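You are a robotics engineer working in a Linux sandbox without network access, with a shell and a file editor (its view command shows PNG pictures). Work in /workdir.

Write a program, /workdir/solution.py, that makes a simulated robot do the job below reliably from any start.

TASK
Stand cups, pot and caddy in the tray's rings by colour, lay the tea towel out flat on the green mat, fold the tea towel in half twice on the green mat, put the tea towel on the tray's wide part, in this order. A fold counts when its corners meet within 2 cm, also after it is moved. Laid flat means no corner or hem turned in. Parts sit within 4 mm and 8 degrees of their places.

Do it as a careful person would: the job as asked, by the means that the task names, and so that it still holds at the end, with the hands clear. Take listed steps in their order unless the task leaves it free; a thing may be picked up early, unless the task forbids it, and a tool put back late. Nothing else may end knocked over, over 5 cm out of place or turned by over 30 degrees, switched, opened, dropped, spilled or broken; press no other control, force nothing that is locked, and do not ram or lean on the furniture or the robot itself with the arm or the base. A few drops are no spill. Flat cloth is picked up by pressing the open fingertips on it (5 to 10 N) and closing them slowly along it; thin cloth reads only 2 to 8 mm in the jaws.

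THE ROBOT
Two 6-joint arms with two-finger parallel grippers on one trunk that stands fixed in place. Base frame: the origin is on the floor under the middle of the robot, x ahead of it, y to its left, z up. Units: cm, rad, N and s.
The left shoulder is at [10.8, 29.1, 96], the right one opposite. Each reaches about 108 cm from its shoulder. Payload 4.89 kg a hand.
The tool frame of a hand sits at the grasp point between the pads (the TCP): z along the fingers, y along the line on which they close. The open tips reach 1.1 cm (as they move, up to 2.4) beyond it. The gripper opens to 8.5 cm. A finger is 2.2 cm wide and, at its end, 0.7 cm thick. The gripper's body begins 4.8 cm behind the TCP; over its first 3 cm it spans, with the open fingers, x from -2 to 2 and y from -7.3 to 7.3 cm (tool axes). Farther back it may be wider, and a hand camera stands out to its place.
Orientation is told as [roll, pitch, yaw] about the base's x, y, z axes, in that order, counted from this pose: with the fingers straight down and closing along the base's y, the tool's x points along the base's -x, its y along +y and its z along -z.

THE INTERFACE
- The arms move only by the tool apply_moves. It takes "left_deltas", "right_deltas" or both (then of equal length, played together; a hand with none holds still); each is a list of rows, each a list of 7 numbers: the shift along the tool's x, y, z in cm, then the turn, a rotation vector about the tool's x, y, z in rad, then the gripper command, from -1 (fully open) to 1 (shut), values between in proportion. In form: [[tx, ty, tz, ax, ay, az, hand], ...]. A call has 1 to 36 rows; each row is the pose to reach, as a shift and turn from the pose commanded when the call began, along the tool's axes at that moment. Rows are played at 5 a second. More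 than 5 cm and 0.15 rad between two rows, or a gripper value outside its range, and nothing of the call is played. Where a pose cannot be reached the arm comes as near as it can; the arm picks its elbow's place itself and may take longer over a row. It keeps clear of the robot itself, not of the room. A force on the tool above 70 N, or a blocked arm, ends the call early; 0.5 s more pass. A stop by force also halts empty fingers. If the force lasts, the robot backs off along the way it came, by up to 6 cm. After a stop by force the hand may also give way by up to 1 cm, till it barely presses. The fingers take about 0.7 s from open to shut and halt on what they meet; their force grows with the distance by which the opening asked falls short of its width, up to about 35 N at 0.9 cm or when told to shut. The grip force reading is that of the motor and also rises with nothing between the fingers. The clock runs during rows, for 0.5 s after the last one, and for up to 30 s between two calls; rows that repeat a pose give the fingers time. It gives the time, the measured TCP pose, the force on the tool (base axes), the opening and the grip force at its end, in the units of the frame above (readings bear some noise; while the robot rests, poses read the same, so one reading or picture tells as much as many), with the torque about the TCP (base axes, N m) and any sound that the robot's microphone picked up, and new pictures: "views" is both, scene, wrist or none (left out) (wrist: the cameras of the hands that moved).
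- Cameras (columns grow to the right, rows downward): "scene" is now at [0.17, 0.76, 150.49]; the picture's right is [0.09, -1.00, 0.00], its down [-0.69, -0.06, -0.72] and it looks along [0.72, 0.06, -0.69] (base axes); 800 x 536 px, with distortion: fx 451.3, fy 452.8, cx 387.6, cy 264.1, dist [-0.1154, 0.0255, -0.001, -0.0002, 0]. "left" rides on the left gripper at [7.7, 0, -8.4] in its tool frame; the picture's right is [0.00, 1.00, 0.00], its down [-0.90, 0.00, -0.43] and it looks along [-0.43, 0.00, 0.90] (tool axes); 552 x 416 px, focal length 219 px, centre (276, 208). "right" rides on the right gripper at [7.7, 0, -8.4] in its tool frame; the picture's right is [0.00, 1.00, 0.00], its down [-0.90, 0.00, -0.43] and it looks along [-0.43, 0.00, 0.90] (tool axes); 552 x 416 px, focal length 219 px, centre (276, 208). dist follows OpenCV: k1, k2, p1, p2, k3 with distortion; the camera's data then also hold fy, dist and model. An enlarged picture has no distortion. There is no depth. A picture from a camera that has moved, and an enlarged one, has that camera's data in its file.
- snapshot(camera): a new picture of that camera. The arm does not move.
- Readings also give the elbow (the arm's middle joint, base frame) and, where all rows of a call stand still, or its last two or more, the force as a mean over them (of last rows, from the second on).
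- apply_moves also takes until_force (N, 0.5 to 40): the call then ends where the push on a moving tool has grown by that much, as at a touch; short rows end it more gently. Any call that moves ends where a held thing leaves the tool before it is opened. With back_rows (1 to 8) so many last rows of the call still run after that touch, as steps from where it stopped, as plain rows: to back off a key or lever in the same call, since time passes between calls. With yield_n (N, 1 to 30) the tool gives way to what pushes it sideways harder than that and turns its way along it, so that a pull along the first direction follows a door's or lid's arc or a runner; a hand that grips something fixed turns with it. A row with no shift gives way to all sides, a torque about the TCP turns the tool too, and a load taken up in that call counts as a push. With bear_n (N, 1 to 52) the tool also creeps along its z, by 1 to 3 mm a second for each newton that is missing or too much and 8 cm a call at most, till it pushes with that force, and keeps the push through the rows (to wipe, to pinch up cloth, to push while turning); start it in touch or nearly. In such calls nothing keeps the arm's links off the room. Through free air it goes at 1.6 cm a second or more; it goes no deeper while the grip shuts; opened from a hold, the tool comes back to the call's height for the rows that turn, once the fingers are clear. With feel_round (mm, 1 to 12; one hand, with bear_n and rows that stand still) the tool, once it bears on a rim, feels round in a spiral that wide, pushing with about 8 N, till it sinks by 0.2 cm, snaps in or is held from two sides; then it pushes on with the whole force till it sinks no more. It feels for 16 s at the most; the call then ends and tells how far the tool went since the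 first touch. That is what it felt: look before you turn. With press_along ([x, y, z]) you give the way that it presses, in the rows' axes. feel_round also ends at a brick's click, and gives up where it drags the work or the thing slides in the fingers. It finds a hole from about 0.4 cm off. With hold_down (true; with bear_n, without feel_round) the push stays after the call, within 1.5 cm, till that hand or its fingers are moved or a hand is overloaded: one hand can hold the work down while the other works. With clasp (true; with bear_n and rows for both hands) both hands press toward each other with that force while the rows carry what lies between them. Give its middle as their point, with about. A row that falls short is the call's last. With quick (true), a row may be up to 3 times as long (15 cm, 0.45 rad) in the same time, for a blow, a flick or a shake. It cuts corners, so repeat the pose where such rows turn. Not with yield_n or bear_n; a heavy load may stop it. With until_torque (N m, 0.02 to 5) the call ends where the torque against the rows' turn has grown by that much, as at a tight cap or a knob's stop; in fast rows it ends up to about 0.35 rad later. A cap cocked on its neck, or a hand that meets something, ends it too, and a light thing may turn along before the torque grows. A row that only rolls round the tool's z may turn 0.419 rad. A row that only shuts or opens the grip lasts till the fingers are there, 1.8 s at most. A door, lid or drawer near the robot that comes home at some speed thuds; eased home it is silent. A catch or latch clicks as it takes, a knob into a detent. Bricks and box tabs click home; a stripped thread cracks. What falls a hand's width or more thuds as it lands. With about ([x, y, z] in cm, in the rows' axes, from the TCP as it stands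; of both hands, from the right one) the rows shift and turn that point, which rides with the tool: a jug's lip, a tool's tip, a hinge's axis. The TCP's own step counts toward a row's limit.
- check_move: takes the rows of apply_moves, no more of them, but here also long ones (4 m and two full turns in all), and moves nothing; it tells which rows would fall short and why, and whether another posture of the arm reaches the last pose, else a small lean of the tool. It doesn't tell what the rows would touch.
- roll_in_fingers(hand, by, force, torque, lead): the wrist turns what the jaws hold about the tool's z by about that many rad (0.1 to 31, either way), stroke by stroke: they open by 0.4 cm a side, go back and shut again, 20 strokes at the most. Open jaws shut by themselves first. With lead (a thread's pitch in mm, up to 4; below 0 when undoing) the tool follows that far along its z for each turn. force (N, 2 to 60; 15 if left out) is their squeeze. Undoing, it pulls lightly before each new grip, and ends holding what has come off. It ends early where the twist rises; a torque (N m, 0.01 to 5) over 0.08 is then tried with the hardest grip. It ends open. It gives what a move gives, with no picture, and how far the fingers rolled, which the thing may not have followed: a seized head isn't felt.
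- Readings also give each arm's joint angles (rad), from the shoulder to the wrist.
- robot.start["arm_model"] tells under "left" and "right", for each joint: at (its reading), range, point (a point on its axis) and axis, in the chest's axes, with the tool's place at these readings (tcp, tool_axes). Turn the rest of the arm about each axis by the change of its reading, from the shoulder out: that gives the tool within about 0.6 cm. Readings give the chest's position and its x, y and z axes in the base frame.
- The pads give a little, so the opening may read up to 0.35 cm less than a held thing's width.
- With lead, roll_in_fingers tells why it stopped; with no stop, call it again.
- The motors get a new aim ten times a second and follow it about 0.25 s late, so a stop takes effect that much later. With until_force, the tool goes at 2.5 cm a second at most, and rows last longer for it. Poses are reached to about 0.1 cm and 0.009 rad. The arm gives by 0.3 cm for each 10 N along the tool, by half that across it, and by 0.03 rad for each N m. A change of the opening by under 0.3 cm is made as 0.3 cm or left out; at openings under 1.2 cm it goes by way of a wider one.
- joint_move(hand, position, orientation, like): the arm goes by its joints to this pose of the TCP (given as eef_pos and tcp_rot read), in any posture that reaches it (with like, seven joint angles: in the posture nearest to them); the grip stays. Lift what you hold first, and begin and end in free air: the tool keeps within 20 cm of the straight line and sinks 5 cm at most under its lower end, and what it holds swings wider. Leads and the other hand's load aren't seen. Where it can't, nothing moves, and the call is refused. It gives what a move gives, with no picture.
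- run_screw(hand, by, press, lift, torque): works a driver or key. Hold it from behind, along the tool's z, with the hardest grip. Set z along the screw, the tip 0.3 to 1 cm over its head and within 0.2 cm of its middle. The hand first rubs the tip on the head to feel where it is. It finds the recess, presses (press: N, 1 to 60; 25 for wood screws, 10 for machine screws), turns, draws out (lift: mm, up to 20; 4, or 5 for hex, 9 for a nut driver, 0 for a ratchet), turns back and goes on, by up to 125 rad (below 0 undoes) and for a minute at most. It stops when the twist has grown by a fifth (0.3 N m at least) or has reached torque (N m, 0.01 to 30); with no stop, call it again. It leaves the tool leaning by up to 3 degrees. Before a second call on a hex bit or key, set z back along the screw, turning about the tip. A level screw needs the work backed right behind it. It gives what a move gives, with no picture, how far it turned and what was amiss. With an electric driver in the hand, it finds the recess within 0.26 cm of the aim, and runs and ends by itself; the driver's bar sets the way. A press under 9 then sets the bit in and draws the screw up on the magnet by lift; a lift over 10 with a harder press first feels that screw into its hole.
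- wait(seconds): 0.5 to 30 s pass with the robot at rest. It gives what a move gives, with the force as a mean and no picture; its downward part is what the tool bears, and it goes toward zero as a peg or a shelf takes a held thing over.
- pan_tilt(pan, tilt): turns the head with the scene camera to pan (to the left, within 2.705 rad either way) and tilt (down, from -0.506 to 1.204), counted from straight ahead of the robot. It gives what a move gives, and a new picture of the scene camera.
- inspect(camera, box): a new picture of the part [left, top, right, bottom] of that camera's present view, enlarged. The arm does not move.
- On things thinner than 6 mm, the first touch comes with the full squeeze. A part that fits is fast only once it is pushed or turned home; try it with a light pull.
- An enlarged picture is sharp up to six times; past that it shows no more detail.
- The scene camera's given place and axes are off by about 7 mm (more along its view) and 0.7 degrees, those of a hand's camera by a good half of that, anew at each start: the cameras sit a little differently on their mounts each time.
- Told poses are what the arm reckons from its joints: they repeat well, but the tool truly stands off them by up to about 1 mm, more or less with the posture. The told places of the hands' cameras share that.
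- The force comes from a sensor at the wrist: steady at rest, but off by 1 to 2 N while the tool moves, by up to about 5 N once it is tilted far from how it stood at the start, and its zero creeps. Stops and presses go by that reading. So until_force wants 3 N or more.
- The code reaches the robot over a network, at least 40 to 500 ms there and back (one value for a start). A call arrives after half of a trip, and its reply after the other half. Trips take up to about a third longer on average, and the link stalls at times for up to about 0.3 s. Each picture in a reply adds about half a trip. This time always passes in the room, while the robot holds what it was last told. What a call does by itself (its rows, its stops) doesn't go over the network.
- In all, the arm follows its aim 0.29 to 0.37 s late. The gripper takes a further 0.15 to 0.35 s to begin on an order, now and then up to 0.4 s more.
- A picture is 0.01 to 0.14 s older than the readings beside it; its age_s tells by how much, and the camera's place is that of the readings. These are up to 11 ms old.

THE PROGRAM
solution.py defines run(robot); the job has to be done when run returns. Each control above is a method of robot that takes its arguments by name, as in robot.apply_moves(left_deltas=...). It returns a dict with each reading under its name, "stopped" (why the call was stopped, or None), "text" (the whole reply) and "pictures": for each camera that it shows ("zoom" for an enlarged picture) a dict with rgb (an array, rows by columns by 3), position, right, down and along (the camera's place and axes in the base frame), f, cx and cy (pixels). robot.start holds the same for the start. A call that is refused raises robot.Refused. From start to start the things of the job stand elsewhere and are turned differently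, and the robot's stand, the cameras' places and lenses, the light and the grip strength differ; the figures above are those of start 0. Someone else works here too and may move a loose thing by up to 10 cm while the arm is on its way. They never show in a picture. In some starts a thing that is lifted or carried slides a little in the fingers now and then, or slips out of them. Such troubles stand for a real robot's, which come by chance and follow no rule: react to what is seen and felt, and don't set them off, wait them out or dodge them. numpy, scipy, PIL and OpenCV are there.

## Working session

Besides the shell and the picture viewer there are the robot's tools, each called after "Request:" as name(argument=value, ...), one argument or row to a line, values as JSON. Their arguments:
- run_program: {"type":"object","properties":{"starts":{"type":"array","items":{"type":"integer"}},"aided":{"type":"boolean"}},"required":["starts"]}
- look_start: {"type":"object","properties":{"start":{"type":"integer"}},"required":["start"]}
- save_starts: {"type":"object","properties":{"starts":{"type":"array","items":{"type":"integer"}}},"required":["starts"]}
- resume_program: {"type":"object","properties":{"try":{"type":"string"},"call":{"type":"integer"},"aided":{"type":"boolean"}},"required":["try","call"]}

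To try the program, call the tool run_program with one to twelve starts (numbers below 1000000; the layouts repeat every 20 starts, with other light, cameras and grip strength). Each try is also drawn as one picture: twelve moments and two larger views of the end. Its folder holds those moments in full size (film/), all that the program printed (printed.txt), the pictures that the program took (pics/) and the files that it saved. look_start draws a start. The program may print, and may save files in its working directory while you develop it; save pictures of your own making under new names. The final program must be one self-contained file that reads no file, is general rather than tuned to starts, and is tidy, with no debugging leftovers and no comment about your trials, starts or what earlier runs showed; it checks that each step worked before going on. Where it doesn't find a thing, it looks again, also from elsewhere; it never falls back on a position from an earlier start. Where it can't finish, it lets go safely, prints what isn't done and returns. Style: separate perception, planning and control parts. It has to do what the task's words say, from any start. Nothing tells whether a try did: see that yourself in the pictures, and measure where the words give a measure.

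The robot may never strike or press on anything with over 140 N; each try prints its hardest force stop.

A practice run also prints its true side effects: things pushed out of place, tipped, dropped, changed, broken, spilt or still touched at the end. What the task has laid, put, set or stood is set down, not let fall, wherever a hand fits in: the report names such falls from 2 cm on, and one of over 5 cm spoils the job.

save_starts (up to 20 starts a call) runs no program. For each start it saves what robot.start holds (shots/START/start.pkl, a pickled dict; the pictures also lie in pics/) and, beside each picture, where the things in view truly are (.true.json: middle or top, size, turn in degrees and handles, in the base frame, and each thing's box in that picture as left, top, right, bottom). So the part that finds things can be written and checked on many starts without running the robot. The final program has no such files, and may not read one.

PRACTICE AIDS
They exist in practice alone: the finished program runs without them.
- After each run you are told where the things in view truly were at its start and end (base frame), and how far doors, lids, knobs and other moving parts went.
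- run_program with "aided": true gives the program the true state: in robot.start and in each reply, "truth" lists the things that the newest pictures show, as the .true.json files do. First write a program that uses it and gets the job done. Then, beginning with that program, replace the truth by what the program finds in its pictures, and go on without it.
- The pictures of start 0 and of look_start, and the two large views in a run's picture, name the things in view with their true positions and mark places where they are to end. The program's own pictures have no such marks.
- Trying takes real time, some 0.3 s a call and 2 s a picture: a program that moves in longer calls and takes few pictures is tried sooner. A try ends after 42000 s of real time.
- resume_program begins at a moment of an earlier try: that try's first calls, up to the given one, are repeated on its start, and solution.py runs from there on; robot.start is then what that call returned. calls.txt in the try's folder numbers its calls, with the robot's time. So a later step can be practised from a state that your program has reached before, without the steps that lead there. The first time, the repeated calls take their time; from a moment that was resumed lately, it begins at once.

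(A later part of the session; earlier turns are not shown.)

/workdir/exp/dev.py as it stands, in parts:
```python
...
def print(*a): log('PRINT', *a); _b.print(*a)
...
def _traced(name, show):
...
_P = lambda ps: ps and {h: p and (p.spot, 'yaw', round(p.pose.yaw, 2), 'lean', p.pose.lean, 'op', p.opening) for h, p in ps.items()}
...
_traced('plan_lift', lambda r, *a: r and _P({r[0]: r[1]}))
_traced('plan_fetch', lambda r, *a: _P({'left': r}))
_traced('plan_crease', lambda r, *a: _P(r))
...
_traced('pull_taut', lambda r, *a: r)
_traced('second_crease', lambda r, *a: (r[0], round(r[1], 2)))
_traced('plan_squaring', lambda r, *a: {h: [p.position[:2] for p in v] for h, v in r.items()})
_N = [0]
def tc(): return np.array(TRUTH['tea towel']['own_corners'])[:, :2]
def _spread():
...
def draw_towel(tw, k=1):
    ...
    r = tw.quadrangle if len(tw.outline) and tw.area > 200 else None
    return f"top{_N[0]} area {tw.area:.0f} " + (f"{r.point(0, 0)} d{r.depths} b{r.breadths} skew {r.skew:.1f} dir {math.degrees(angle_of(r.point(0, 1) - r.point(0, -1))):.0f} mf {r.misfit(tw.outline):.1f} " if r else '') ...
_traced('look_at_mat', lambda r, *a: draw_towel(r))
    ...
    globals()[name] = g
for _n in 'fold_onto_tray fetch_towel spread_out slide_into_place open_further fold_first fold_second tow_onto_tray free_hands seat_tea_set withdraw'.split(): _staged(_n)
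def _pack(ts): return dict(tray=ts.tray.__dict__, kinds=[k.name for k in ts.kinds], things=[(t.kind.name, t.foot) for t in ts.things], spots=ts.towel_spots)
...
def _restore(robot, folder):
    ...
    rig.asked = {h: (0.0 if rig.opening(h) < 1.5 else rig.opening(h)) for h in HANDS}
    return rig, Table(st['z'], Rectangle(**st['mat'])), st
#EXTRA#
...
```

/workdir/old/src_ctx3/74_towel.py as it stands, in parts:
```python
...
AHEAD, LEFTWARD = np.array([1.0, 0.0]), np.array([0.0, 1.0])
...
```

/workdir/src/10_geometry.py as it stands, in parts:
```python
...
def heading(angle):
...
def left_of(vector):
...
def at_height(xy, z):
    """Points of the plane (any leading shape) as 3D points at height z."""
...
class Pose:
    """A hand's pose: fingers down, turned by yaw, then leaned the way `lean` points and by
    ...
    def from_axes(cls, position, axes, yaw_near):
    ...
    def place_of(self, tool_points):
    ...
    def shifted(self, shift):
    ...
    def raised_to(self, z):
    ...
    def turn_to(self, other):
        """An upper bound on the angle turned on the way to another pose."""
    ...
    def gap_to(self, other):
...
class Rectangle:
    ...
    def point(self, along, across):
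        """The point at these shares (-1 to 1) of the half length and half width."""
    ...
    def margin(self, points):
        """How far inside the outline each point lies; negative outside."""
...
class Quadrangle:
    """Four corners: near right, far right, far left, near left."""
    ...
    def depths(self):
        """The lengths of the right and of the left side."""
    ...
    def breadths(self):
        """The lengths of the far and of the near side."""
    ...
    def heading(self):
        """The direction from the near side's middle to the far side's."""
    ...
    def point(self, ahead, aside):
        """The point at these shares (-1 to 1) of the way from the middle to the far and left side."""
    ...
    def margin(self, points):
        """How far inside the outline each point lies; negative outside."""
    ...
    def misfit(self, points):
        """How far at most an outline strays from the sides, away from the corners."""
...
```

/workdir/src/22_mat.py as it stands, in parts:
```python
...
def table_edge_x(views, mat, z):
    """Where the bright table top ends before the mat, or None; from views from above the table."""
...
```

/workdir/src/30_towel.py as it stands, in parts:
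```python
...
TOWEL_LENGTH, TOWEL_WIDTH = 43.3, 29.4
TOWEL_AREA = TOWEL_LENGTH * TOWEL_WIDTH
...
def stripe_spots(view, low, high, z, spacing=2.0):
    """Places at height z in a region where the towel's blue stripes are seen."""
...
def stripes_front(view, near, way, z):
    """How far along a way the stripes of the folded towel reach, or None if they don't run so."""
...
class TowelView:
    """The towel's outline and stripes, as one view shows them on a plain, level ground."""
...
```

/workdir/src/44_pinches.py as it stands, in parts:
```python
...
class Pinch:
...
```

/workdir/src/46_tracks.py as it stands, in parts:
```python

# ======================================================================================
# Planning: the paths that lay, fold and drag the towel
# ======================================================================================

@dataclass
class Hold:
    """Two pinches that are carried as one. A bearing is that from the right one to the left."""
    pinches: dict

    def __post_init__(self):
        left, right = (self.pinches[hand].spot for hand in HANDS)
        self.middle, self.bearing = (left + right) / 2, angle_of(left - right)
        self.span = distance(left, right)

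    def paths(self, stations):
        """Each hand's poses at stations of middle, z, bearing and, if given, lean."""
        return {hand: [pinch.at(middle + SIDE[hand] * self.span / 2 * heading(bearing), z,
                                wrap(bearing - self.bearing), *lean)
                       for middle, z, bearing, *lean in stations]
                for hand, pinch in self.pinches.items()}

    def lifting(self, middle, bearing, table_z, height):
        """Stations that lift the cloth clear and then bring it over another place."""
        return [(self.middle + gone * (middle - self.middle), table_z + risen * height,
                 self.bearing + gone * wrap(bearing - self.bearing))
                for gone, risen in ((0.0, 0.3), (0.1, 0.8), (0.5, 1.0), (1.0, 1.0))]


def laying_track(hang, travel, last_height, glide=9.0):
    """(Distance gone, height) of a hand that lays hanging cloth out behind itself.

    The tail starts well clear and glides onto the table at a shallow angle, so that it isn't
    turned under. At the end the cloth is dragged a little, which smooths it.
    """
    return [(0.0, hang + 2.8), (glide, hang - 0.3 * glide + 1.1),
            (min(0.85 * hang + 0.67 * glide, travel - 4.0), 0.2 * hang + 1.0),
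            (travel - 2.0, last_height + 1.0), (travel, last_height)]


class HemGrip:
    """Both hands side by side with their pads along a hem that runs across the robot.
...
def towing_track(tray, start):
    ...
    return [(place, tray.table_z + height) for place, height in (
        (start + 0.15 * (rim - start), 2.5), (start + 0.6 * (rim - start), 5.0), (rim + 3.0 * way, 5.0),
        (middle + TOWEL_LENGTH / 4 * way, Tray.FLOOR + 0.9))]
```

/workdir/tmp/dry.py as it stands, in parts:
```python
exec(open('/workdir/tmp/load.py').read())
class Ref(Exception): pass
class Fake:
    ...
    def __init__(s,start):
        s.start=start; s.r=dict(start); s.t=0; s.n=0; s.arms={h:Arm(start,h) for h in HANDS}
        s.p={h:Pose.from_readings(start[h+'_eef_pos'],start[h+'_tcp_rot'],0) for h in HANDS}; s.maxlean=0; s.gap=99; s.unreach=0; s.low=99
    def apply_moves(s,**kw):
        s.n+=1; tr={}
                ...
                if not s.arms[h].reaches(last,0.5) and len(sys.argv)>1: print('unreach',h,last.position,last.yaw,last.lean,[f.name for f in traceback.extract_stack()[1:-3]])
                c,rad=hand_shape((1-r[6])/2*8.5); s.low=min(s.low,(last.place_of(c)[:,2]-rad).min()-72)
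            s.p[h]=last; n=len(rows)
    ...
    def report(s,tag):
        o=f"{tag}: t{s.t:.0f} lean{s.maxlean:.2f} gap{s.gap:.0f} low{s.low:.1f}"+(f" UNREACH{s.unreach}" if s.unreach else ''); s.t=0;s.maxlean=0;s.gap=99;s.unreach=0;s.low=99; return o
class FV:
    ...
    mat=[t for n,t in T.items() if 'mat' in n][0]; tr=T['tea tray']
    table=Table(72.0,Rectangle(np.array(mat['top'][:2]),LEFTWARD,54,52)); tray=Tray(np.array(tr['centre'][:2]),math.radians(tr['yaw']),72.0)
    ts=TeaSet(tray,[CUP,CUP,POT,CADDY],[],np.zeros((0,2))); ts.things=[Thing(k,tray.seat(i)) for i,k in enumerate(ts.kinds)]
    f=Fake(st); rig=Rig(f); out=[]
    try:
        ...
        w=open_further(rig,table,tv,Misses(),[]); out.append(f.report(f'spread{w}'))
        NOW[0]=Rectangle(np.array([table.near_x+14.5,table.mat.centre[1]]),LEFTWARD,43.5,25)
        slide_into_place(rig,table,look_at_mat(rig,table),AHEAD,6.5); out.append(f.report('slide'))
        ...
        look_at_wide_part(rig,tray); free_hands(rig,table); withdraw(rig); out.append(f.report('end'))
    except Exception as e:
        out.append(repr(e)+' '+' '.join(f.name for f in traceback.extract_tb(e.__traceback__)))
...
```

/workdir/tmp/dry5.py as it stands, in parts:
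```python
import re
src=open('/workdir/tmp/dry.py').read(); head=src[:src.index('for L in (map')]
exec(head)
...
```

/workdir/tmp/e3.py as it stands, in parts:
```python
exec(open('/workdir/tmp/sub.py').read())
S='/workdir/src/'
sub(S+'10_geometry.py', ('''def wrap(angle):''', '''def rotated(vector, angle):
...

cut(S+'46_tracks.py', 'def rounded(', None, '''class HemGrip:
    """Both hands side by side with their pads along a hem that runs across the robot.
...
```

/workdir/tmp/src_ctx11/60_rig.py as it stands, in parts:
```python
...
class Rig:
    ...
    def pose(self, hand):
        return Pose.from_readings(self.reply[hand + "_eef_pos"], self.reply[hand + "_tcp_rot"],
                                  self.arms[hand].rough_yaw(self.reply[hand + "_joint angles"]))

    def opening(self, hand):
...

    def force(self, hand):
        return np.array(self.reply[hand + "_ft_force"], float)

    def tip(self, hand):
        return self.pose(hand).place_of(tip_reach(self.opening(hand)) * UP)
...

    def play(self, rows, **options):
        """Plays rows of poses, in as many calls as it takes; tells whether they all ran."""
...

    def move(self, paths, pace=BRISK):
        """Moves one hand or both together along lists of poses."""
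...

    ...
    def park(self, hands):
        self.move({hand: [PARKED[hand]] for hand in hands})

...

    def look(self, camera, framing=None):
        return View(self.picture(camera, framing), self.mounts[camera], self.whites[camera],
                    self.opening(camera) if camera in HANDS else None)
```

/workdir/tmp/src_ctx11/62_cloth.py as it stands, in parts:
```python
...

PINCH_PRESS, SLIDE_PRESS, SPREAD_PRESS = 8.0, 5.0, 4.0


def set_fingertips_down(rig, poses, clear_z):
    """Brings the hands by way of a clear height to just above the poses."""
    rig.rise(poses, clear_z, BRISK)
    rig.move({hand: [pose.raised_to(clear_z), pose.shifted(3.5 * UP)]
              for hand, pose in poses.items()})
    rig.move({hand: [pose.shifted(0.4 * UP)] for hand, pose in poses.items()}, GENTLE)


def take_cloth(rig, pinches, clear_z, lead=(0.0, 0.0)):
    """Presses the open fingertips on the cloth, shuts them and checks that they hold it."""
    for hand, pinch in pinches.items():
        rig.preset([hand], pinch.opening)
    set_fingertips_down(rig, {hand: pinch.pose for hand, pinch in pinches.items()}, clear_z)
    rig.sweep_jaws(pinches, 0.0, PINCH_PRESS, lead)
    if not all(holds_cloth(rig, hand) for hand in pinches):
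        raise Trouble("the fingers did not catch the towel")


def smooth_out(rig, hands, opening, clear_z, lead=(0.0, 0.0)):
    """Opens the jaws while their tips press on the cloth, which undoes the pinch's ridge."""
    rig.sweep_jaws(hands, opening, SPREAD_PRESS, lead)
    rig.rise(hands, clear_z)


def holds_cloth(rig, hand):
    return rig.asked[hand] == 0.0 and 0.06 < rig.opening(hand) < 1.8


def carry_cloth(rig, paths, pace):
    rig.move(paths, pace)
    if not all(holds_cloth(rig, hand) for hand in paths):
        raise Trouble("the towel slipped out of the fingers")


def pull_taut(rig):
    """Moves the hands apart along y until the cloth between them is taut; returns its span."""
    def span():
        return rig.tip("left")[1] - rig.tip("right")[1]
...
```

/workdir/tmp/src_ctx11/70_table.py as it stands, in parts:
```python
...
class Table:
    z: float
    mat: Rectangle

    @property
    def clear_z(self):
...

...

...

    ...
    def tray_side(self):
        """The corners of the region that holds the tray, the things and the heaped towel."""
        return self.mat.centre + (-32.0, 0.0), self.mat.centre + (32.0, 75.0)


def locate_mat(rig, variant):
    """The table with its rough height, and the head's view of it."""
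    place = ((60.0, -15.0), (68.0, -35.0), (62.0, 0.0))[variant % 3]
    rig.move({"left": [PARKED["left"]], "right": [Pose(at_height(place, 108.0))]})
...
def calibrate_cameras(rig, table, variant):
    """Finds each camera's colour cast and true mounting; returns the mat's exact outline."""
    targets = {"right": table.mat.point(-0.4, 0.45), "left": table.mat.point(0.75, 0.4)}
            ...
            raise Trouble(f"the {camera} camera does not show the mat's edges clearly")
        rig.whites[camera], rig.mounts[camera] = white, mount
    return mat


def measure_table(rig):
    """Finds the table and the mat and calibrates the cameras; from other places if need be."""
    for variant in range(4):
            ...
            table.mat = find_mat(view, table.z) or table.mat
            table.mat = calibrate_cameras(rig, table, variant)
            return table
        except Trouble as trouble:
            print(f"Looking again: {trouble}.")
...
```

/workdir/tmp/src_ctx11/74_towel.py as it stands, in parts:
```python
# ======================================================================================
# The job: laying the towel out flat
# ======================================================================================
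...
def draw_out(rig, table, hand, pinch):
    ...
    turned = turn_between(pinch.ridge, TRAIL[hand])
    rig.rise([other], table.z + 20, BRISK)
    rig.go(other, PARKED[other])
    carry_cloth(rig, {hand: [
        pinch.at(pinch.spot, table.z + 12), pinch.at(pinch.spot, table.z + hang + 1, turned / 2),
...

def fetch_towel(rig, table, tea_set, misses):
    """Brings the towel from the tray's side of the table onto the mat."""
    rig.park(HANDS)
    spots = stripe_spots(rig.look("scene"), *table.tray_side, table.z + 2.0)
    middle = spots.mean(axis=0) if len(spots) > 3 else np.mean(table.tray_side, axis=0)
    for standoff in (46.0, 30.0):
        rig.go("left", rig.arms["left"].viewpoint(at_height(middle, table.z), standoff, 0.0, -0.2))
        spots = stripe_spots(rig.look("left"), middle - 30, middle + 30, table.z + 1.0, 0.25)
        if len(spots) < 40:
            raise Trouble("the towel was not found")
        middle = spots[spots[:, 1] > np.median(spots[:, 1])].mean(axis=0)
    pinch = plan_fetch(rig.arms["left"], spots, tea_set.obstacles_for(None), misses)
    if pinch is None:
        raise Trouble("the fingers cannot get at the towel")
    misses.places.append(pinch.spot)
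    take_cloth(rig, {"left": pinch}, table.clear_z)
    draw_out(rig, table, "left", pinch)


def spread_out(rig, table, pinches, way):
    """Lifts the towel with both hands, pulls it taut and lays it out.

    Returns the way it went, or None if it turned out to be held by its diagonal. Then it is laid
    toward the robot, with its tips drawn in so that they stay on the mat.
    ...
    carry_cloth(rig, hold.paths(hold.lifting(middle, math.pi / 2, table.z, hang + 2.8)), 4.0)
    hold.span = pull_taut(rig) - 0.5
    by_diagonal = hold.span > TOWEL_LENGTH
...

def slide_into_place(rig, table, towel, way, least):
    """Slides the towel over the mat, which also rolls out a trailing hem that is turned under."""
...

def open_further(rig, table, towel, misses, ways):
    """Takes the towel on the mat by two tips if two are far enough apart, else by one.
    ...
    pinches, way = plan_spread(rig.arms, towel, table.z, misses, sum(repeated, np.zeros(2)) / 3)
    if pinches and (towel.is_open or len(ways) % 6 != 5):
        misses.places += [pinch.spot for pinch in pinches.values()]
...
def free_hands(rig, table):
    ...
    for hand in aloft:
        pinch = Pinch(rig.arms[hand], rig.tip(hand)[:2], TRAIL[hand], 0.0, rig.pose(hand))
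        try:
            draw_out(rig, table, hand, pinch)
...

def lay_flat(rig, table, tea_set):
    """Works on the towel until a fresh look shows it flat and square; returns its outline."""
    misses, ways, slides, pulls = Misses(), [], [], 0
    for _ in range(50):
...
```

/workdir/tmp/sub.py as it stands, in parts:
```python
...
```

```bash
cd /workdir; cat > tmp/e4.py <<'E'
exec(open('/workdir/tmp/sub.py').read())
S='/workdir/src/'
sub(S+'46_tracks.py', ("(start + 0.15 * (rim - start), 2.5), (start + 0.6 * (rim - start), 5.0), (rim + 3.0 * way, 5.0),", "(start + 0.2 * (rim - start), 3.0), (start + 0.6 * (rim - start), 6.0), (rim + 3.0 * way, 6.3),"))
sub(S+'60_rig.py',
('''        return Pose.from_readings(self.reply[hand + "_eef_pos"], self.reply[hand + "_tcp_rot"],
                                  self.arms[hand].rough_yaw(self.reply[hand + "_joint angles"]))
''', '''        axes = Rotation.from_euler("xyz", self.reply[hand + "_tcp_rot"]).as_matrix() @ TOOL_DOWN
        return Pose.from_axes(self.reply[hand + "_eef_pos"], axes,
                              self.arms[hand].rough_yaw(self.reply[hand + "_joint angles"]))
'''),
('''    def force(self, hand):
        return np.array(self.reply[hand + "_ft_force"], float)

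''', ''),
('''        self.move({hand: [PARKED[hand]] for hand in hands})''', '''        self.move({hand: [PARKED[hand]] for hand in hands if self.pose(hand).gap_to(PARKED[hand]) > 2})'''))
cut(S+'60_rig.py', '    def play(', '    def move(', '''    def play(self, rows, openings=None, **options):
        """Plays rows of poses, in as many calls as it takes; tells whether they all ran.

        A call also ends where an arm lags a little or cloth drops off the fingers. The rows are
        then taken up from there.
        """
        first, total = 0, min(map(len, rows.values()), default=0)
        while first < total:
            bases = {hand: self.pose(hand) for hand in rows}
            carrying = any(self.opening(hand) > max(self.asked[hand] + 0.15, 3.0) for hand in rows)
            indices = list(itertools.takewhile(
                lambda index: all(bases[hand].turn_to(rows[hand][index]) < 2.4 for hand in rows),
                range(first, min(first + 36, total))))
            self.reply = self.call("apply_moves", **options, **{hand + "_deltas": [
                self.row(bases[hand], rows[hand][index], openings[index] if openings else self.asked[hand])
                for index in indices] for hand in rows})
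            stopped = self.reply["stopped"]
            if stopped and (carrying or "left the tool" not in stopped):
                return False
            gaps = [max(self.pose(hand).gap_to(rows[hand][index]) for hand in rows) for index in indices]
            if not stopped and min(gaps) > 1.6:
                raise Trouble("an arm fell short of a pose")
            ran_out = not stopped and gaps[-1] < max(min(gaps) + 0.1, 1.0)
            first = indices[-1] + 1 if ran_out else max(indices[np.argmin(gaps)], first + 1)
        return True

''')

cut(S+'62_cloth.py', 'PINCH_PRESS,', None, '''PINCH_PRESS, SLIDE_PRESS, SPREAD_PRESS = 8.0, 5.0, 4.0


def set_fingertips_down(rig, poses, clear_z):
    """Brings the hands by way of a clear height to just above the poses; an idle one makes room."""
    rig.rise(HANDS, clear_z, BRISK)
    rig.park([hand for hand in HANDS if hand not in poses])
    rig.move({hand: [pose.raised_to(clear_z), pose.shifted(3.5 * UP)]
              for hand, pose in poses.items()})
    rig.move({hand: [pose.shifted(0.4 * UP)] for hand, pose in poses.items()}, GENTLE)


def holds_cloth(rig, hand):
    return rig.asked[hand] == 0.0 and 0.06 < rig.opening(hand) < 2.2


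def check_hold(rig, hands):
    if not all(holds_cloth(rig, hand) for hand in hands):
        raise Trouble("the towel is not between the fingers")


def take_cloth(rig, pinches, clear_z, lead=(0.0, 0.0)):
    """Presses the open fingertips on the cloth, shuts them and checks that they hold it."""
    for hand, pinch in pinches.items():
        rig.preset([hand], pinch.opening)
    set_fingertips_down(rig, {hand: pinch.pose for hand, pinch in pinches.items()}, clear_z)
    rig.sweep_jaws(pinches, 0.0, PINCH_PRESS, lead)
    check_hold(rig, pinches)


def carry_cloth(rig, paths, pace):
    rig.move(paths, pace)
    check_hold(rig, paths)


def pull_taut(rig, longest, pace):
    """Moves the hands apart along y until the cloth between them is taut; returns its span."""
    def span():
        return rig.tip("left")[1] - rig.tip("right")[1]

    shift = at_height(LEFTWARD * max(longest - span(), 0.0) / 2, 0.0)
    paths = {hand: [rig.pose(hand), rig.pose(hand).shifted(SIDE[hand] * shift)] for hand in HANDS}
    rig.play(path_rows(paths, pace), until_force=3.0)
    check_hold(rig, HANDS)
    return span()


def release_cloth(rig, hands, clear_z):
    """Opens the jaws if they are shut and draws the fingers back along themselves, then up."""
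    rig.grip([hand for hand in hands if rig.asked[hand] < 2.8], 2.8)
    rig.move({hand: [pose.shifted(-5.0 * pose.axes[:, 2])]
              for hand in hands for pose in [rig.pose(hand)]}, 2.0)
    rig.rise(hands, clear_z, BRISK)


def slide_cloth(rig, strokes, opening, clear_z, pace=GENTLE):
    """Presses the open fingertips on the cloth and slides it along strokes."""
    rig.preset(strokes, opening)
    set_fingertips_down(rig, {hand: poses[0] for hand, poses in strokes.items()}, clear_z)
    rows = path_rows(strokes, pace)
    for first in range(0, min(map(len, rows.values())), 32):
        above = {hand: (rig.pose(hand).position - rows[hand][first].position) * UP for hand in rows}
        rig.play({hand: [rig.pose(hand)] * 4 + [pose.shifted(above[hand]) for pose in poses[first:][:32]]
                  for hand, poses in rows.items()}, bear_n=SLIDE_PRESS)
    rig.rise(strokes, clear_z)


def scoop_cloth(rig, strokes, clear_z):
    """Takes the open fingertips along strokes without pressing."""
    rig.preset(strokes, PINCH_OPENING)
    set_fingertips_down(rig, {hand: poses[0] for hand, poses in strokes.items()}, clear_z)
    rig.move(strokes, 0.4)
    rig.rise(strokes, clear_z)


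def work_jaws(rig, grip, stations):
    """Plays one row for each station of a hem grip, with the opening that it tells."""
    rig.preset(HANDS, stations[-1][-1])
    rig.play(grip.paths(stations), [opening for *_, opening in stations])
''')

sub(S+'70_table.py', ('''    z: float
    mat: Rectangle
''', '''    z: float
    mat: Rectangle
    edge_x: float = None
'''),
('''        return self.mat.centre + (-32.0, 0.0), self.mat.centre + (32.0, 75.0)
''', '''        return self.mat.centre + (-32.0, 0.0), self.mat.centre + (32.0, 75.0)

    @property
    def other_side(self):
        return self.mat.centre + (-34.0, -50.0), self.mat.centre + (34.0, 0.0)
'''),
('''    """Finds each camera's colour cast and true mounting; returns the mat's exact outline."""''',
 '''    """Finds each camera's colour cast and true mounting, and with them the exact table."""'''),
('''        rig.whites[camera], rig.mounts[camera] = white, mount
    return mat
''', '''        rig.whites[camera], rig.mounts[camera] = white, mount
    edge_x = table_edge_x([rig.view("right", shot) for shot in pictures["right"]], mat, table.z)
    if edge_x is None:
        raise Trouble("the table's near edge was not found")
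    return Table(table.z, mat, edge_x)
'''),
('''            table.mat = calibrate_cameras(rig, table, variant)
            return table
''', '''            return calibrate_cameras(rig, table, variant)
'''))
sub(S+'60_rig.py', ('''    def look(self, camera, framing=None):
        return View(self.picture(camera, framing), self.mounts[camera], self.whites[camera],
                    self.opening(camera) if camera in HANDS else None)
''', '''    def view(self, camera, picture):
        return View(picture, self.mounts[camera], self.whites[camera],
                    self.opening(camera) if camera in HANDS else None)

    def look(self, camera, framing=None):
        return self.view(camera, self.picture(camera, framing))
'''))

# ---- spreading
sub(S+'74_towel.py', ("# The job: laying the towel out flat", "# The job: bringing the towel onto the mat and spreading it"),
("hold.span = pull_taut(rig) - 0.5", "hold.span = pull_taut(rig, math.hypot(TOWEL_LENGTH, TOWEL_WIDTH), 0.3) - 0.5"),
('''    rig.rise([other], table.z + 20, BRISK)
    rig.go(other, PARKED[other])
''', '''    rig.rise([other], table.z + 20, BRISK)
    rig.park([other])
'''),
('''        pinch = Pinch(rig.arms[hand], rig.tip(hand)[:2], TRAIL[hand], 0.0, rig.pose(hand))
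''', '''        over_table = np.maximum(rig.tip(hand)[:2], (table.near_x + 8.0, -math.inf))
        pinch = Pinch(rig.arms[hand], over_table, TRAIL[hand], 0.0, rig.pose(hand))
'''))
cut(S+'74_towel.py', 'def fetch_towel(', 'def spread_out(', '''def fetch_towel(rig, table, tea_set, misses):
    """Brings the towel onto the mat from wherever the head sees its stripes."""
    rig.park(HANDS)
    view = rig.look("scene")
    seen = {"left": stripe_spots(view, *table.tray_side, table.z + 2.0),
            "right": stripe_spots(view, *table.other_side, table.z + 2.0)}
    hand = "right" if len(seen["right"]) > 2 * len(seen["left"]) + 10 else "left"
    middle = seen[hand].mean(axis=0) if len(seen[hand]) > 3 else np.mean(table.tray_side, axis=0)
    for standoff in (46.0, 30.0):
        rig.go(hand, rig.arms[hand].viewpoint(at_height(middle, table.z), standoff, 0.0, -0.2))
        spots = stripe_spots(rig.look(hand), middle - 30, middle + 30, table.z + 1.0, 0.25)
        if len(spots) < 40:
            raise Trouble("the towel was not found")
        middle = spots[SIDE[hand] * (spots[:, 1] - np.median(spots[:, 1])) >= 0].mean(axis=0)
    pinch = plan_fetch(rig.arms, hand, spots, tea_set.obstacles_for(None), misses)
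    if pinch is None:
        raise Trouble("the fingers cannot get at the towel")
    misses.places.append(pinch.spot)
    take_cloth(rig, {hand: pinch}, table.clear_z)
    draw_out(rig, table, hand, pinch)


''')
cut(S+'74_towel.py', 'def slide_into_place(', 'def open_further(')
cut(S+'74_towel.py', '\n\ndef lay_flat(', None)

open(S+'75_flat.py','w').write('''

# ======================================================================================
# The job: laying the towel flat. Each step takes a look at it and returns a new one.
# ======================================================================================

def lies_spread(towel, table):
    """Whether the towel shows its full size and lies across the mat, within easy reach."""
    return (towel.is_spread(1.0) and abs(towel.quadrangle.bearing - math.pi / 2) < 0.35
            and towel.quadrangle.point(0, 0)[0] < flat_middle(table)[0] + 6.0)


def slide_into_place(rig, table, towel, way):
    goal = flat_middle(table) + TOWEL_WIDTH / 2 * way
    slide_cloth(rig, plan_slide(rig.arms, towel, way, goal[0], table.z), PINCH_OPENING, table.clear_z)
    return look_at_mat(rig, table)


def roll_out_hems(rig, table, towel, first_way):
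    """Slides a nearly open towel to and fro until no long hem is turned under."""
    for way, least_share in ((first_way, 0.7), (-first_way, 0.87), (first_way, 0.87)):
        if lies_spread(towel, table) or towel.area < least_share * TOWEL_AREA:
            break
        towel = slide_into_place(rig, table, towel, way)
    return towel


def hang_over_edge(rig, table, towel, middle_y):
    strokes = plan_overhang(rig.arms, towel.quadrangle, table.edge_x, middle_y, table.z + 0.15)
    slide_cloth(rig, strokes, WIDE_OPENING, table.clear_z)
    return look_at_mat(rig, table)


def smooth_corners(rig, table, towel):
    """Lays down corners that stand up, which hardly shows from above, or that lie on top."""
    for pair in ((3, 0), (2, 1)):
        corners = {hand: towel.corners[index] for hand, index in zip(HANDS, pair)}
        scoop_cloth(rig, {hand: plan_scoop(rig.arms[hand], corner,
                                           table.z + (0.1 if corner.is_turned_in else 0.4))
                          for hand, corner in corners.items()}, table.clear_z)
    return look_at_mat(rig, table)


def strip_near_corners(rig, table, towel):
    """Lets the near corners hang over the table's edge and draws them back over it, which
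    turns them out."""
    if not any(towel.corners[index].is_turned_in for index in (0, 3)):
        return towel
    towel = hang_over_edge(rig, table, towel, table.mat.centre[1])
    return slide_into_place(rig, table, towel, AHEAD)


def bring_far_corners_near(rig, table, towel):
    """Turns the towel round on the mat if a far corner is turned in."""
    if not any(towel.corners[index].is_turned_in for index in (1, 2)):
        return towel
    for goal in (flat_middle(table) + 4.5 * AHEAD, flat_middle(table)):
        if towel.is_open:
            strokes = plan_quarter_turn(rig.arms, towel.quadrangle, goal, table.z)
            slide_cloth(rig, strokes, PINCH_OPENING, table.clear_z)
            towel = look_at_mat(rig, table)
    return towel


def square_up(rig, table, towel):
    for _ in range(4):
        if lies_spread(towel, table) and towel.quadrangle.skew > 0.6:
            strokes = plan_squaring(rig.arms, towel.quadrangle, table.z)
            slide_cloth(rig, strokes, PINCH_OPENING, table.clear_z, 0.25)
            towel = look_at_mat(rig, table)
    return towel


def has_corners_out(towel):
    return not any(corner.is_turned_in for corner in towel.corners)


def make_neat(rig, table, towel):
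    """Turns a spread towel's corners out, squares it and smooths it."""
    for cure in (strip_near_corners, smooth_corners, bring_far_corners_near, strip_near_corners,
                 smooth_corners, strip_near_corners):
        if lies_spread(towel, table) and not has_corners_out(towel):
            towel = roll_out_hems(rig, table, cure(rig, table, towel), -AHEAD)
    for step in (square_up, smooth_corners):
        if lies_spread(towel, table) and has_corners_out(towel):
            towel = step(rig, table, towel)
    return towel


def lay_flat(rig, table, tea_set):
    """Works on the towel until a fresh look shows it flat and square; returns its outline."""
    misses, ways = Misses(), []
    for _ in range(40):
        try:
            towel = look_at_mat(rig, table)
            if ways and ways[-1] is not None and not misses.places:
                towel = roll_out_hems(rig, table, towel, -ways[-1])
            if lies_spread(towel, table) and not misses.places:
                misses.places.append(towel.quadrangle.point(0, 0))
                towel = make_neat(rig, table, towel)
            if lies_spread(towel, table) and has_corners_out(towel):
                return towel.quadrangle
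            if towel.area < 120:
                ways.append(fetch_towel(rig, table, tea_set, misses))
            else:
                ways.append(open_further(rig, table, towel, misses, ways))
            misses = Misses()
        except Trouble as trouble:
            print(f"Looking again: {trouble}.")
            free_hands(rig, table)
    raise Trouble("the towel could not be laid flat")
''')

open(S+'76_folds.py','w').write('''

# ======================================================================================
# The job: folding the towel in half twice
# ======================================================================================

def fold_first(rig, table, flat):
    """Halves the towel's length: lifts it by its middle line so that the halves hang together,
    and lays them out with the crease on the left. Returns a new look at it.

    The hands lean with the cloth: round a sharp bend at the fingers, the halves would shift.
    """
    pinches = plan_crease(rig.arms, flat, table.z)
    take_cloth(rig, pinches, table.clear_z)
    hold, hang, lean = Hold(pinches), TOWEL_LENGTH / 2 - 0.7, 0.6
    hold.span -= 0.2
    travel, x, base = hang + 10.5, flat_middle(table)[0] - 1.5, rig.arms["right"].base
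    in_reach = base[1] + math.sqrt(max(88.0 ** 2 - (x + hold.span / 2 - base[0]) ** 2, 0.0))
    first = np.array([x, np.clip(in_reach, table.mat.centre[1], table.left_y - 6.0) - travel])
    carry_cloth(rig, hold.paths(hold.lifting(first, math.pi, table.z, hang + 2.8)), STEADY)
    carry_cloth(rig, hold.paths([
        (first + gone * LEFTWARD, table.z + height, math.pi, -lean * min(gone / hang, 1.0) * LEFTWARD)
        for gone, height in laying_track(hang, travel, 1.0 + lean)[1:]]), 2.5)
    release_cloth(rig, HANDS, table.clear_z)
    half = look_at_mat(rig, table)
    if not half.is_folded_to(TOWEL_WIDTH, TOWEL_LENGTH / 2, 1.2):
        raise Trouble("the towel's corners do not meet after the first fold")
    for corner in half.corners[:2]:
        scoop_cloth(rig, {"right": plan_scoop(rig.arms["right"], corner, table.z + 0.5)}, table.clear_z)
    return half


def grip_near_hems(rig, table, half):
    """Slides the half-folded towel till its near hems hang over the table's edge and takes both
    by their faces, which a pinch from above can't. Returns the grip."""
    goal = np.array([table.edge_x - OVERHANG + TOWEL_WIDTH, table.left_y - 2.0 - TOWEL_LENGTH / 4])
    around, lifting, shutting = hem_approach(table.edge_x)
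    for _ in range(5):
        if half.area < 0.3 * TOWEL_AREA or abs(half.quadrangle.breadths[0] - TOWEL_LENGTH / 2) > 1.5:
            break
        outline = half.quadrangle
        if (np.abs(outline.point(1, 0) - goal) > (0.6, 2.0)).any() or abs(outline.heading) > 0.035:
            half = hang_over_edge(rig, table, half, goal[1])
            continue
        grip = HemGrip(rig.arms, outline.corners[[3, 0], 1] + (-2.3, 2.3), table.z)
        rig.preset(HANDS, FULLY_OPEN)
        rig.move(grip.paths(around[:1]))
        rig.move(grip.paths(around[1:]), STEADY)
        rig.move(grip.paths(lifting), 0.7)
        work_jaws(rig, grip, shutting)
        if all(holds_cloth(rig, hand) for hand in HANDS):
            return grip
        release_cloth(rig, HANDS, table.clear_z)
        half = look_at_mat(rig, table)
    raise Trouble("the half-folded towel's hems could not be gripped")


def sight_far_hem(rig, table, hand, expected_x):
    """Where the far hem lies ahead of a hand that has the near one in the air."""
    patch = Rectangle(np.array([expected_x - 1.0, rig.tip(hand)[1] - SIDE[hand]]), AHEAD, 12.0, 4.0)
    view = rig.look(hand, at_height(patch.corners(2.0), table.z))
    xs = TowelView(view, patch, table.z + 0.1, is_green).outline[:, 0]
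    if len(xs) == 0 or abs(xs.max() - expected_x) > 3.0:
        return expected_x
    return np.median(xs[xs > xs.max() - 0.8])


def fold_second(rig, table, half):
    """Halves the towel's width: carries the near hems over to the far ones. Returns a new look.

    Drawn taut toward the robot, the cloth's length up to the far hem tells how much of it the
    jaws hold. The open end's layers may lie a little apart; then their middle counts.
    """
    layers_apart = np.array([0.0, max(half.quadrangle.depths[0] - half.quadrangle.depths[1], 0.0)])
    grip = grip_near_hems(rig, table, half)
    taut_x, usual_length = table.edge_x - 7.2, TOWEL_WIDTH - 3.8
    carry_cloth(rig, grip.paths([(taut_x, 3.0, 0.75, 0.0)]), GENTLE)
    grip.ys = grip.ys.mean() + (pull_taut(rig, TOWEL_LENGTH / 2, 0.15) - 0.5) * np.array([0.5, -0.5])
    crease_x, radius = taut_x + usual_length - TOWEL_WIDTH / 2, usual_length + 0.9 - TOWEL_WIDTH / 2
    carry_cloth(rig, grip.paths([(crease_x - 0.58 * radius, 0.58 * radius, 1.0, 0.0),
                                 (crease_x, 0.95 * radius, 1.55, 0.0)]), 1.5)
    far_x = np.array([sight_far_hem(rig, table, hand, taut_x + usual_length)
                      for hand in HANDS]) - layers_apart / 2
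    last_x = 2 * far_x - taut_x - TOWEL_WIDTH + 0.1
    pitch = grip.steepest_pitch(last_x, 1.9, 2.15)
    carry_cloth(rig, grip.paths([(last_x - 0.4 * radius, 0.6 * radius, min(pitch, 1.9), 0.0),
                                 (last_x, 1.9, pitch, 0.0)]), 1.2)
    opening, wiping = hem_release(last_x, pitch, far_x)
    work_jaws(rig, grip, opening)
    rig.move(grip.paths(wiping), 0.35)
    rig.rise(HANDS, table.clear_z)
    packet = look_at_mat(rig, table)
    if not packet.is_folded_to(TOWEL_LENGTH / 2, TOWEL_WIDTH / 2, 1.2):
        raise Trouble("the towel's corners do not meet after the second fold")
    return packet


# ======================================================================================
# The job: putting the folded towel on the tray
# ======================================================================================

def sight_tray(rig, table, tea_set):
    """Looks with the head whether the tray still stands where it did, and notes it if not."""
    view = rig.look("scene", at_height(tea_set.tray.footprint.corners(8.0), table.z))
    if refine_tray([view], tea_set.tray, tea_set.things)[1] < 0.35:
        tea_set.tray = find_tray([view], *table.tray_side, table.z) or tea_set.tray


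def line_up(rig, table, tray, packet):
    """Slides the folded towel before the wide part, closed end first; returns where that end is."""
    way = way_into(tray)
    goal = tray.wide_part.centre - (Tray.HALF + 2.6 + TOWEL_LENGTH / 4) * way
    stroke = plan_line_up(rig.arms["left"], packet, goal, way, table.z + 0.3)
    slide_cloth(rig, {"left": stroke}, WIDE_OPENING, table.clear_z, 1.3)
    rig.go("left", rig.arms["left"].viewpoint(at_height(goal, table.z), 30.0))
    front = stripes_front(rig.look("left"), goal, way, table.z + 0.3)
    if front is None:
        raise Trouble("the folded towel did not slide along")
    return goal + (front - goal @ way) * way


def tow_into_tray(rig, table, tea_set, closed_end):
    """Tows the folded towel over the rim. Opening, the inner finger draws the pinch's pleat out."""
    way = way_into(tea_set.tray)
    pinch = plan_straddle(rig.arms["left"], closed_end, way, table.z + 0.3)
    take_cloth(rig, {"left": pinch}, table.clear_z, way)
    carry_cloth(rig, {"left": [pinch.at(*station)
                               for station in towing_track(tea_set.tray, pinch.spot)]}, 2.0)
    rig.sweep_jaws(["left"], WIDE_OPENING, SPREAD_PRESS, -way)
    rig.rise(["left"], table.clear_z)


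def look_at_wide_part(rig, tray):
    place = tray.wide_part
    rig.go("left", rig.arms["left"].viewpoint(at_height(place.centre, tray.floor_z), 32.0))
    return TowelView(rig.look("left", at_height(place.corners(2.0), tray.floor_z)), place,
                     tray.floor_z + 0.2, is_wood)


def put_on_tray(rig, table, tea_set, packet):
    rig.park(HANDS)
    sight_tray(rig, table, tea_set)
    tow_into_tray(rig, table, tea_set, line_up(rig, table, tea_set.tray, packet.quadrangle))
    if not look_at_wide_part(rig, tea_set.tray).is_folded_to(TOWEL_LENGTH / 2, TOWEL_WIDTH / 2, 1.6):
        raise Trouble("the towel does not lie folded on the tray")


def fold_onto_tray(rig, table, tea_set):
    """Spreads, folds and moves the towel; begins anew if a fold or the move goes wrong."""
    for _ in range(8):
        flat = lay_flat(rig, table, tea_set)
        try:
            packet = fold_second(rig, table, fold_first(rig, table, flat))
            put_on_tray(rig, table, tea_set, packet)
            return
        except Trouble as trouble:
            print(f"Beginning anew with the towel: {trouble}.")
            free_hands(rig, table)
    raise Trouble("the towel could not be folded and put on the tray")
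''')
# dev wrapper
sub('/workdir/exp/dev.py',
("_traced('second_crease', lambda r, *a: (r[0], round(r[1], 2)))\n", "_traced('sight_far_hem', lambda r, *a: (a[2], round(a[3], 2), round(r, 2), tc().tolist() if TRUTH else ''))\n_traced('line_up', lambda r, *a: (r, tc().tolist() if TRUTH else ''))\n_traced('table_edge_x', lambda r, *a: r)\n_traced('lay_flat', lambda r, *a: 'FLAT ' + _tz())\n_traced('fold_first', lambda r, *a: 'HALF ' + _tz())\n_traced('fold_second', lambda r, *a: 'PACKET ' + _tz())\n_traced('look_at_wide_part', lambda r, *a: 'TRAY ' + _tz())\n"),
("def tc(): return", "def _tz(): t = TRUTH.get('tea towel'); return str((t['own_corners'], t['lies_open'], t['top_z'])) if t else ''\ndef tc(): return"),
("""mf {r.misfit(tw.outline):.1f} " if r""", """mf {r.misfit(tw.outline):.1f} lack {np.round([c.lack for c in tw.corners], 1)} " if r"""),
("fold_second tow_onto_tray free_hands", "fold_second put_on_tray line_up tow_into_tray hang_over_edge smooth_corners bring_far_corners_near make_neat free_hands"),
("return rig, Table(st['z'], Rectangle(**st['mat'])), st", "return rig, Table(st['z'], Rectangle(**st['mat']), st['mat']['centre'][0] - 29.0), st"),
("'plan_fetch', lambda r, *a: _P({'left': r})", "'plan_fetch', lambda r, *a: _P({a[1]: r})"))
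E
python3 tmp/e4.py; ./build.sh dev
```

```text
2633 solution.py
```

```bash
cd /workdir; cat > tmp/e5.py <<'E'
exec(open('/workdir/tmp/sub.py').read())
S='/workdir/src/'
cut(S+'75_flat.py','def lay_flat(',None,'''def lay_flat(rig, table, tea_set):
    """Works on the towel until a fresh look shows it flat and square; returns its outline."""
    misses, ways, just_laid = Misses(), [None], True
    for _ in range(40):
        try:
            towel = look_at_mat(rig, table)
            if just_laid:
                just_laid = False
                if ways[-1] is not None:
                    towel = roll_out_hems(rig, table, towel, -ways[-1])
                towel = make_neat(rig, table, towel)
            if lies_spread(towel, table) and has_corners_out(towel):
                return towel.quadrangle
            if towel.area < 120:
                fetch_towel(rig, table, tea_set, misses)
                ways = [None]
            else:
                ways.append(open_further(rig, table, towel, misses, ways))
            misses, just_laid = Misses(), True
        except Trouble as trouble:
            print(f"Looking again: {trouble}.")
            free_hands(rig, table)
    raise Trouble("the towel could not be laid flat")
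''')
sub(S+'74_towel.py', ("len(ways) % 6 != 5", "len(ways) % 6"))
D='/workdir/tmp/dry.py'
s=open(D).read()
s=s.replace("class Ref(", "Pose.from_readings=classmethod(lambda c,p,r,y: c.from_axes(p,Rotation.from_euler('xyz',r).as_matrix()@TOOL_DOWN,y))\nclass Ref(")
s=s.replace("LEFTWARD,54,52));", "LEFTWARD,54,52),mat['top'][0]-29);")
s=s.replace("s.low=min(s.low,(last.place_of(c)[:,2]-rad).min()-72)", "P=last.place_of(c); s.low=min(s.low,np.maximum(np.maximum(P[:,2]-72,69.9-P[:,2])-rad,table.edge_x-P[:,0]-rad).min()); s.room=min(s.room,OB.room_to_posts(OB.posts,P,rad))")
s=s.replace("s.low=99\n","s.low=99; s.room=99\n").replace("low{s.low:.1f}\"","low{s.low:.1f} room{s.room:.0f}\"").replace("s.low=99; return o","s.low=99;s.room=99; return o")
s=s.replace("f=Fake(st);","OB=ts.obstacles_for(None); f=Fake(st);")
i=s.index("        NOW[0]=Rectangle(np.array([table.near_x+14.5"); j=s.index("    except Exception")
s=s[:i]+'''        out=[]; cy=table.mat.centre[1]; FV.flip=False
        def lk(x,y,al,a,b): NOW[0]=Rectangle(np.array([x,y]),al,a,b); r=look_at_mat(rig,table); return r
        tv=lk(table.near_x+14.5,cy,LEFTWARD,43.5,25); slide_into_place(rig,table,tv,AHEAD); f.report('slide')
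        tv=lk(table.near_x+23.5,cy,LEFTWARD,43.3,29.4); assert lies_spread(tv,table) and has_corners_out(tv); flat=tv.quadrangle; f.report('')
        smooth_corners(rig,table,tv); out.append(f.report('sm'))
        hang_over_edge(rig,table,tv,cy); out.append(f.report('strip'))
        for g in (4.5,0): slide_cloth(rig,plan_quarter_turn(rig.arms,flat,flat_middle(table)+g*AHEAD,72),3.5,table.clear_z); look_at_mat(rig,table)
        out.append(f.report('turn'))
        for sg in (1,-1): slide_cloth(rig,plan_squaring(rig.arms,Quadrangle(flat.corners+sg*np.array([[0,0],[0,1],[0,1],[0,0]])),72),3.5,table.clear_z,.25)
        f.report('sq')
        NOW[0]=Rectangle(np.array([table.near_x+17.5,cy-5]),AHEAD,29.4,21.75); FV.flip=True
        half=fold_first(rig,table,flat); out.append(f.report('f1'))
        NOW[0]=Rectangle(np.array([table.edge_x-5.7+14.7,table.left_y-12.8]),AHEAD,29.4,21.75)
        def sight_far_hem(rig,table,hand,x): NOW[0]=Rectangle(np.array([x-7.3,table.left_y-12.8]),LEFTWARD,21.75,14.6); FV.flip=False; return x
        pk=fold_second(rig,table,half); out.append(f.report('f2'))
        stripes_front=lambda v,near,way,z: near@way+10.8
        _lu=plan_line_up(rig.arms['left'],pk.quadrangle,tray.wide_part.centre-27.6*way_into(tray),way_into(tray),72)
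        cl=min((-tray.footprint.margin(np.linspace(c,np.roll(c,1,0),9).reshape(-1,2))).min() for p in path_rows({'left':_lu},1)['left'] for c in [Rectangle(p.place_of(tip_reach(8)*UP)[:2],left_of(heading(p.yaw)),21.7,14.7).corners()])
        e=line_up(rig,table,tray,pk.quadrangle); out.append(f.report(f'line(clear{cl:.1f})'))
        tow_into_tray(rig,table,ts,e); out.append(f.report('tow'))
        look_at_wide_part(rig,tray); free_hands(rig,table); withdraw(rig); f.report('end')
'''+s[j:]
open(D,'w').write(s)
E
python3 tmp/e5.py; time python3 tmp/dry.py | sed 's/ lean/ l/g; s/ gap/ g/g; s/ room/ r/g'
```

```text
0 | [ 89.  -15.2] | sm: t28 l0.50 g23 low0.3 r21 | strip: t17 l0.00 g28 low0.5 r22 | turn: t37 l0.20 g8 low0.4 r23 | f1: t51 l0.88 g3 low0.3 r23 | f2: t59 l1.32 g5 low0.4 r22 | line(clear2.6): t26 l0.00 g41 low0.7 r13 | tow: t24 l0.36 g75 low-0.5 r4
1 | [ 79.  -15.2] | sm: t27 l0.10 g23 low0.3 r9 | strip: t17 l0.00 g28 low0.5 r10 | turn: t36 l0.00 g8 low0.4 r14 | f1: t49 l0.60 g3 low0.3 r13 | f2: t59 l1.32 g5 low0.4 r7 | line(clear2.6): t22 l0.12 g39 low0.7 r11 | tow: t22 l0.10 g60 low-0.5 r5
2 | [ 84.  -15.2] | sm: t28 l0.30 g23 low0.3 r8 | strip: t17 l0.00 g28 low0.5 r11 | turn: t36 l0.04 g8 low0.4 r15 | f1: t50 l0.60 g3 low0.3 r21 | f2: t59 l1.32 g5 low0.4 r8 | line(clear2.6): t22 l0.30 g39 low0.7 r11 | tow: t22 l0.20 g64 low-0.5 r4
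3 | [ 79.  -15.2] | sm: t27 l0.10 g23 low0.3 r8 | strip: t17 l0.00 g28 low0.5 r12 | turn: t36 l0.00 g8 low0.4 r16 | f1: t49 l0.60 g3 low0.3 r14 | f2: t59 l1.32 g5 low0.4 r9 | line(clear2.6): t26 l0.00 g40 low0.7 r9 | tow: t24 l0.16 g80 low-0.5 r10
4 | [ 89.  -15.2] | sm: t28 l0.50 g23 low0.3 r4 | strip: t17 l0.00 g28 low0.5 r9 | turn: t37 l0.20 g8 low0.4 r14 | f1: t51 l0.88 g3 low0.3 r19 | f2: t59 l1.32 g5 low0.4 r6 | line(clear2.5): t26 l0.00 g41 low0.7 r9 | tow: t24 l0.44 g76 low-0.5 r10
5 | [ 84.  -20.2] | sm: t28 l0.35 g23 low0.3 r6 | strip: t17 l0.00 g28 low0.5 r10 | turn: t36 l0.00 g8 low0.4 r14 | f1: t50 l0.60 g3 low0.3 r17 | f2: t60 l1.32 g5 low0.3 r6 | line(clear2.6): t23 l0.60 g34 low0.7 r9 | tow: t22 l0.35 g60 low-0.4 r4 UNREACH5
6 | [ 84.  -20.2] | sm: t28 l0.35 g23 low0.3 r7 | strip: t17 l0.00 g28 low0.5 r10 | turn: t36 l0.00 g8 low0.4 r14 | f1: t50 l0.60 g3 low0.3 r17 | f2: t60 l1.32 g5 low0.3 r6 | line(clear2.6): t22 l0.35 g34 low0.7 r10 | tow: t22 l0.23 g59 low-0.5 r5 UNREACH6
7 | [ 84.  -20.2] | sm: t28 l0.35 g23 low0.3 r5 | strip: t17 l0.00 g28 low0.5 r10 | turn: t36 l0.00 g8 low0.4 r15 | f1: t50 l0.60 g3 low0.3 r17 | f2: t60 l1.32 g5 low0.3 r7 | line(clear2.5): t23 l0.60 g34 low0.7 r9 | tow: t22 l0.36 g60 low-0.4 r4 UNREACH11
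8 | [ 84.  -15.2] | sm: t28 l0.30 g23 low0.3 r7 | strip: t17 l0.00 g28 low0.5 r11 | turn: t36 l0.04 g8 low0.4 r15 | f1: t50 l0.60 g3 low0.3 r21 | f2: t59 l1.32 g5 low0.4 r8 | line(clear2.5): t22 l0.30 g39 low0.7 r11 | tow: t22 l0.20 g63 low-0.5 r4
9 | [ 84.  -10.2] | sm: t28 l0.20 g23 low0.3 r8 | strip: t17 l0.00 g28 low0.5 r10 | turn: t36 l0.10 g7 low0.4 r15 | f1: t50 l0.60 g2 low0.3 r21 | f2: t59 l1.32 g5 low0.3 r8 | line(clear2.6): t22 l0.30 g41 low0.7 r10 | tow: t22 l0.20 g68 low-0.5 r5
10 | [ 84.  -10.2] | sm: t28 l0.20 g23 low0.3 r10 | strip: t17 l0.00 g28 low0.5 r10 | turn: t36 l0.10 g7 low0.4 r13 | f1: t50 l0.60 g2 low0.3 r18 | f2: t59 l1.32 g5 low0.3 r8 | line(clear2.6): t20 l0.12 g41 low0.7 r11 | tow: t22 l0.10 g66 low-0.5 r5
11 | [ 79.  -15.2] | sm: t27 l0.10 g23 low0.3 r9 | strip: t17 l0.00 g28 low0.5 r12 | turn: t36 l0.00 g8 low0.4 r17 | f1: t49 l0.60 g3 low0.3 r14 | f2: t59 l1.32 g5 low0.4 r10 | line(clear2.5): t23 l0.30 g38 low0.7 r10 | tow: t22 l0.19 g64 low-0.5 r5
12 | [ 84.  -15.2] | sm: t28 l0.30 g23 low0.3 r11 | strip: t17 l0.00 g28 low0.5 r24 | turn: t36 l0.05 g8 low0.4 r25 | f1: t50 l0.60 g3 low0.3 r23 | f2: t59 l1.32 g5 low0.4 r23 | line(clear2.5): t19 l0.09 g41 low0.7 r14 | tow: t22 l0.07 g59 low-0.5 r10
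13 | [ 84.  -15.2] | sm: t28 l0.30 g23 low0.3 r8 | strip: t17 l0.00 g28 low0.5 r9 | turn: t36 l0.04 g8 low0.4 r13 | f1: t50 l0.60 g3 low0.3 r19 | f2: t59 l1.32 g5 low0.4 r6 | line(clear2.6): t20 l0.20 g40 low0.7 r11 | tow: t22 l0.15 g61 low-0.5 r5
14 | [ 84.  -20.2] | sm: t28 l0.35 g23 low0.3 r18 | strip: t17 l0.00 g28 low0.5 r31 | turn: t36 l0.00 g8 low0.4 r32 | f1: t50 l0.60 g3 low0.3 r29 | f2: t60 l1.32 g5 low0.3 r27 | line(clear2.6): t22 l0.35 g34 low0.7 r16 | tow: t22 l0.23 g61 low-0.5 r10
15 | [ 84.  -25.2] | sm: t28 l0.45 g23 low0.3 r6 | strip: t17 l0.00 g28 low0.5 r9 | turn: t37 l0.18 g10 low0.4 r13 | f1: t50 l0.60 g4 low0.3 r14 | f2: t60 l1.33 g5 low0.2 r5 | line(clear2.5): t22 l0.50 g29 low0.7 r10 | tow: t22 l0.30 g55 low-0.4 r5 UNREACH5
16 | [ 79.  -15.2] | sm: t27 l0.10 g23 low0.3 r8 | strip: t17 l0.00 g28 low0.5 r13 | turn: t36 l0.00 g8 low0.4 r16 | f1: t49 l0.60 g3 low0.3 r15 | f2: t59 l1.32 g5 low0.4 r10 | line(clear2.5): t29 l0.00 g40 low0.7 r8 | tow: t24 l0.28 g85 low-0.5 r9
17 | [ 84.  -25.2] | sm: t28 l0.45 g23 low0.3 r21 | strip: t17 l0.00 g28 low0.5 r24 | turn: t37 l0.18 g10 low0.4 r25 | f1: t50 l0.60 g4 low0.3 r26 | f2: t60 l1.33 g5 low0.2 r23 | line(clear2.5): t25 l0.00 g32 low0.7 r13 | tow: t24 l0.52 g63 low-0.5 r2
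18 | [ 84.  -20.2] | sm: t28 l0.35 g23 low0.3 r5 | strip: t17 l0.00 g28 low0.5 r10 | turn: t36 l0.00 g8 low0.4 r15 | f1: t50 l0.60 g3 low0.3 r17 | f2: t60 l1.32 g5 low0.3 r7 | line(clear2.6): t22 l0.55 g34 low0.7 r10 | tow: t22 l0.35 g59 low-0.4 r4 UNREACH6
19 | [ 79.  -15.2] | sm: t27 l0.10 g23 low0.3 r9 | strip: t17 l0.00 g28 low0.5 r10 | turn: t36 l0.00 g8 low0.4 r14 | f1: t49 l0.60 g3 low0.3 r13 | f2: t59 l1.32 g5 low0.4 r7 | line(clear2.5): t22 l0.14 g39 low0.7 r10 | tow: t22 l0.10 g62 low-0.5 r5
real	0m37.800s
user	0m37.535s
sys	0m0.308s
```

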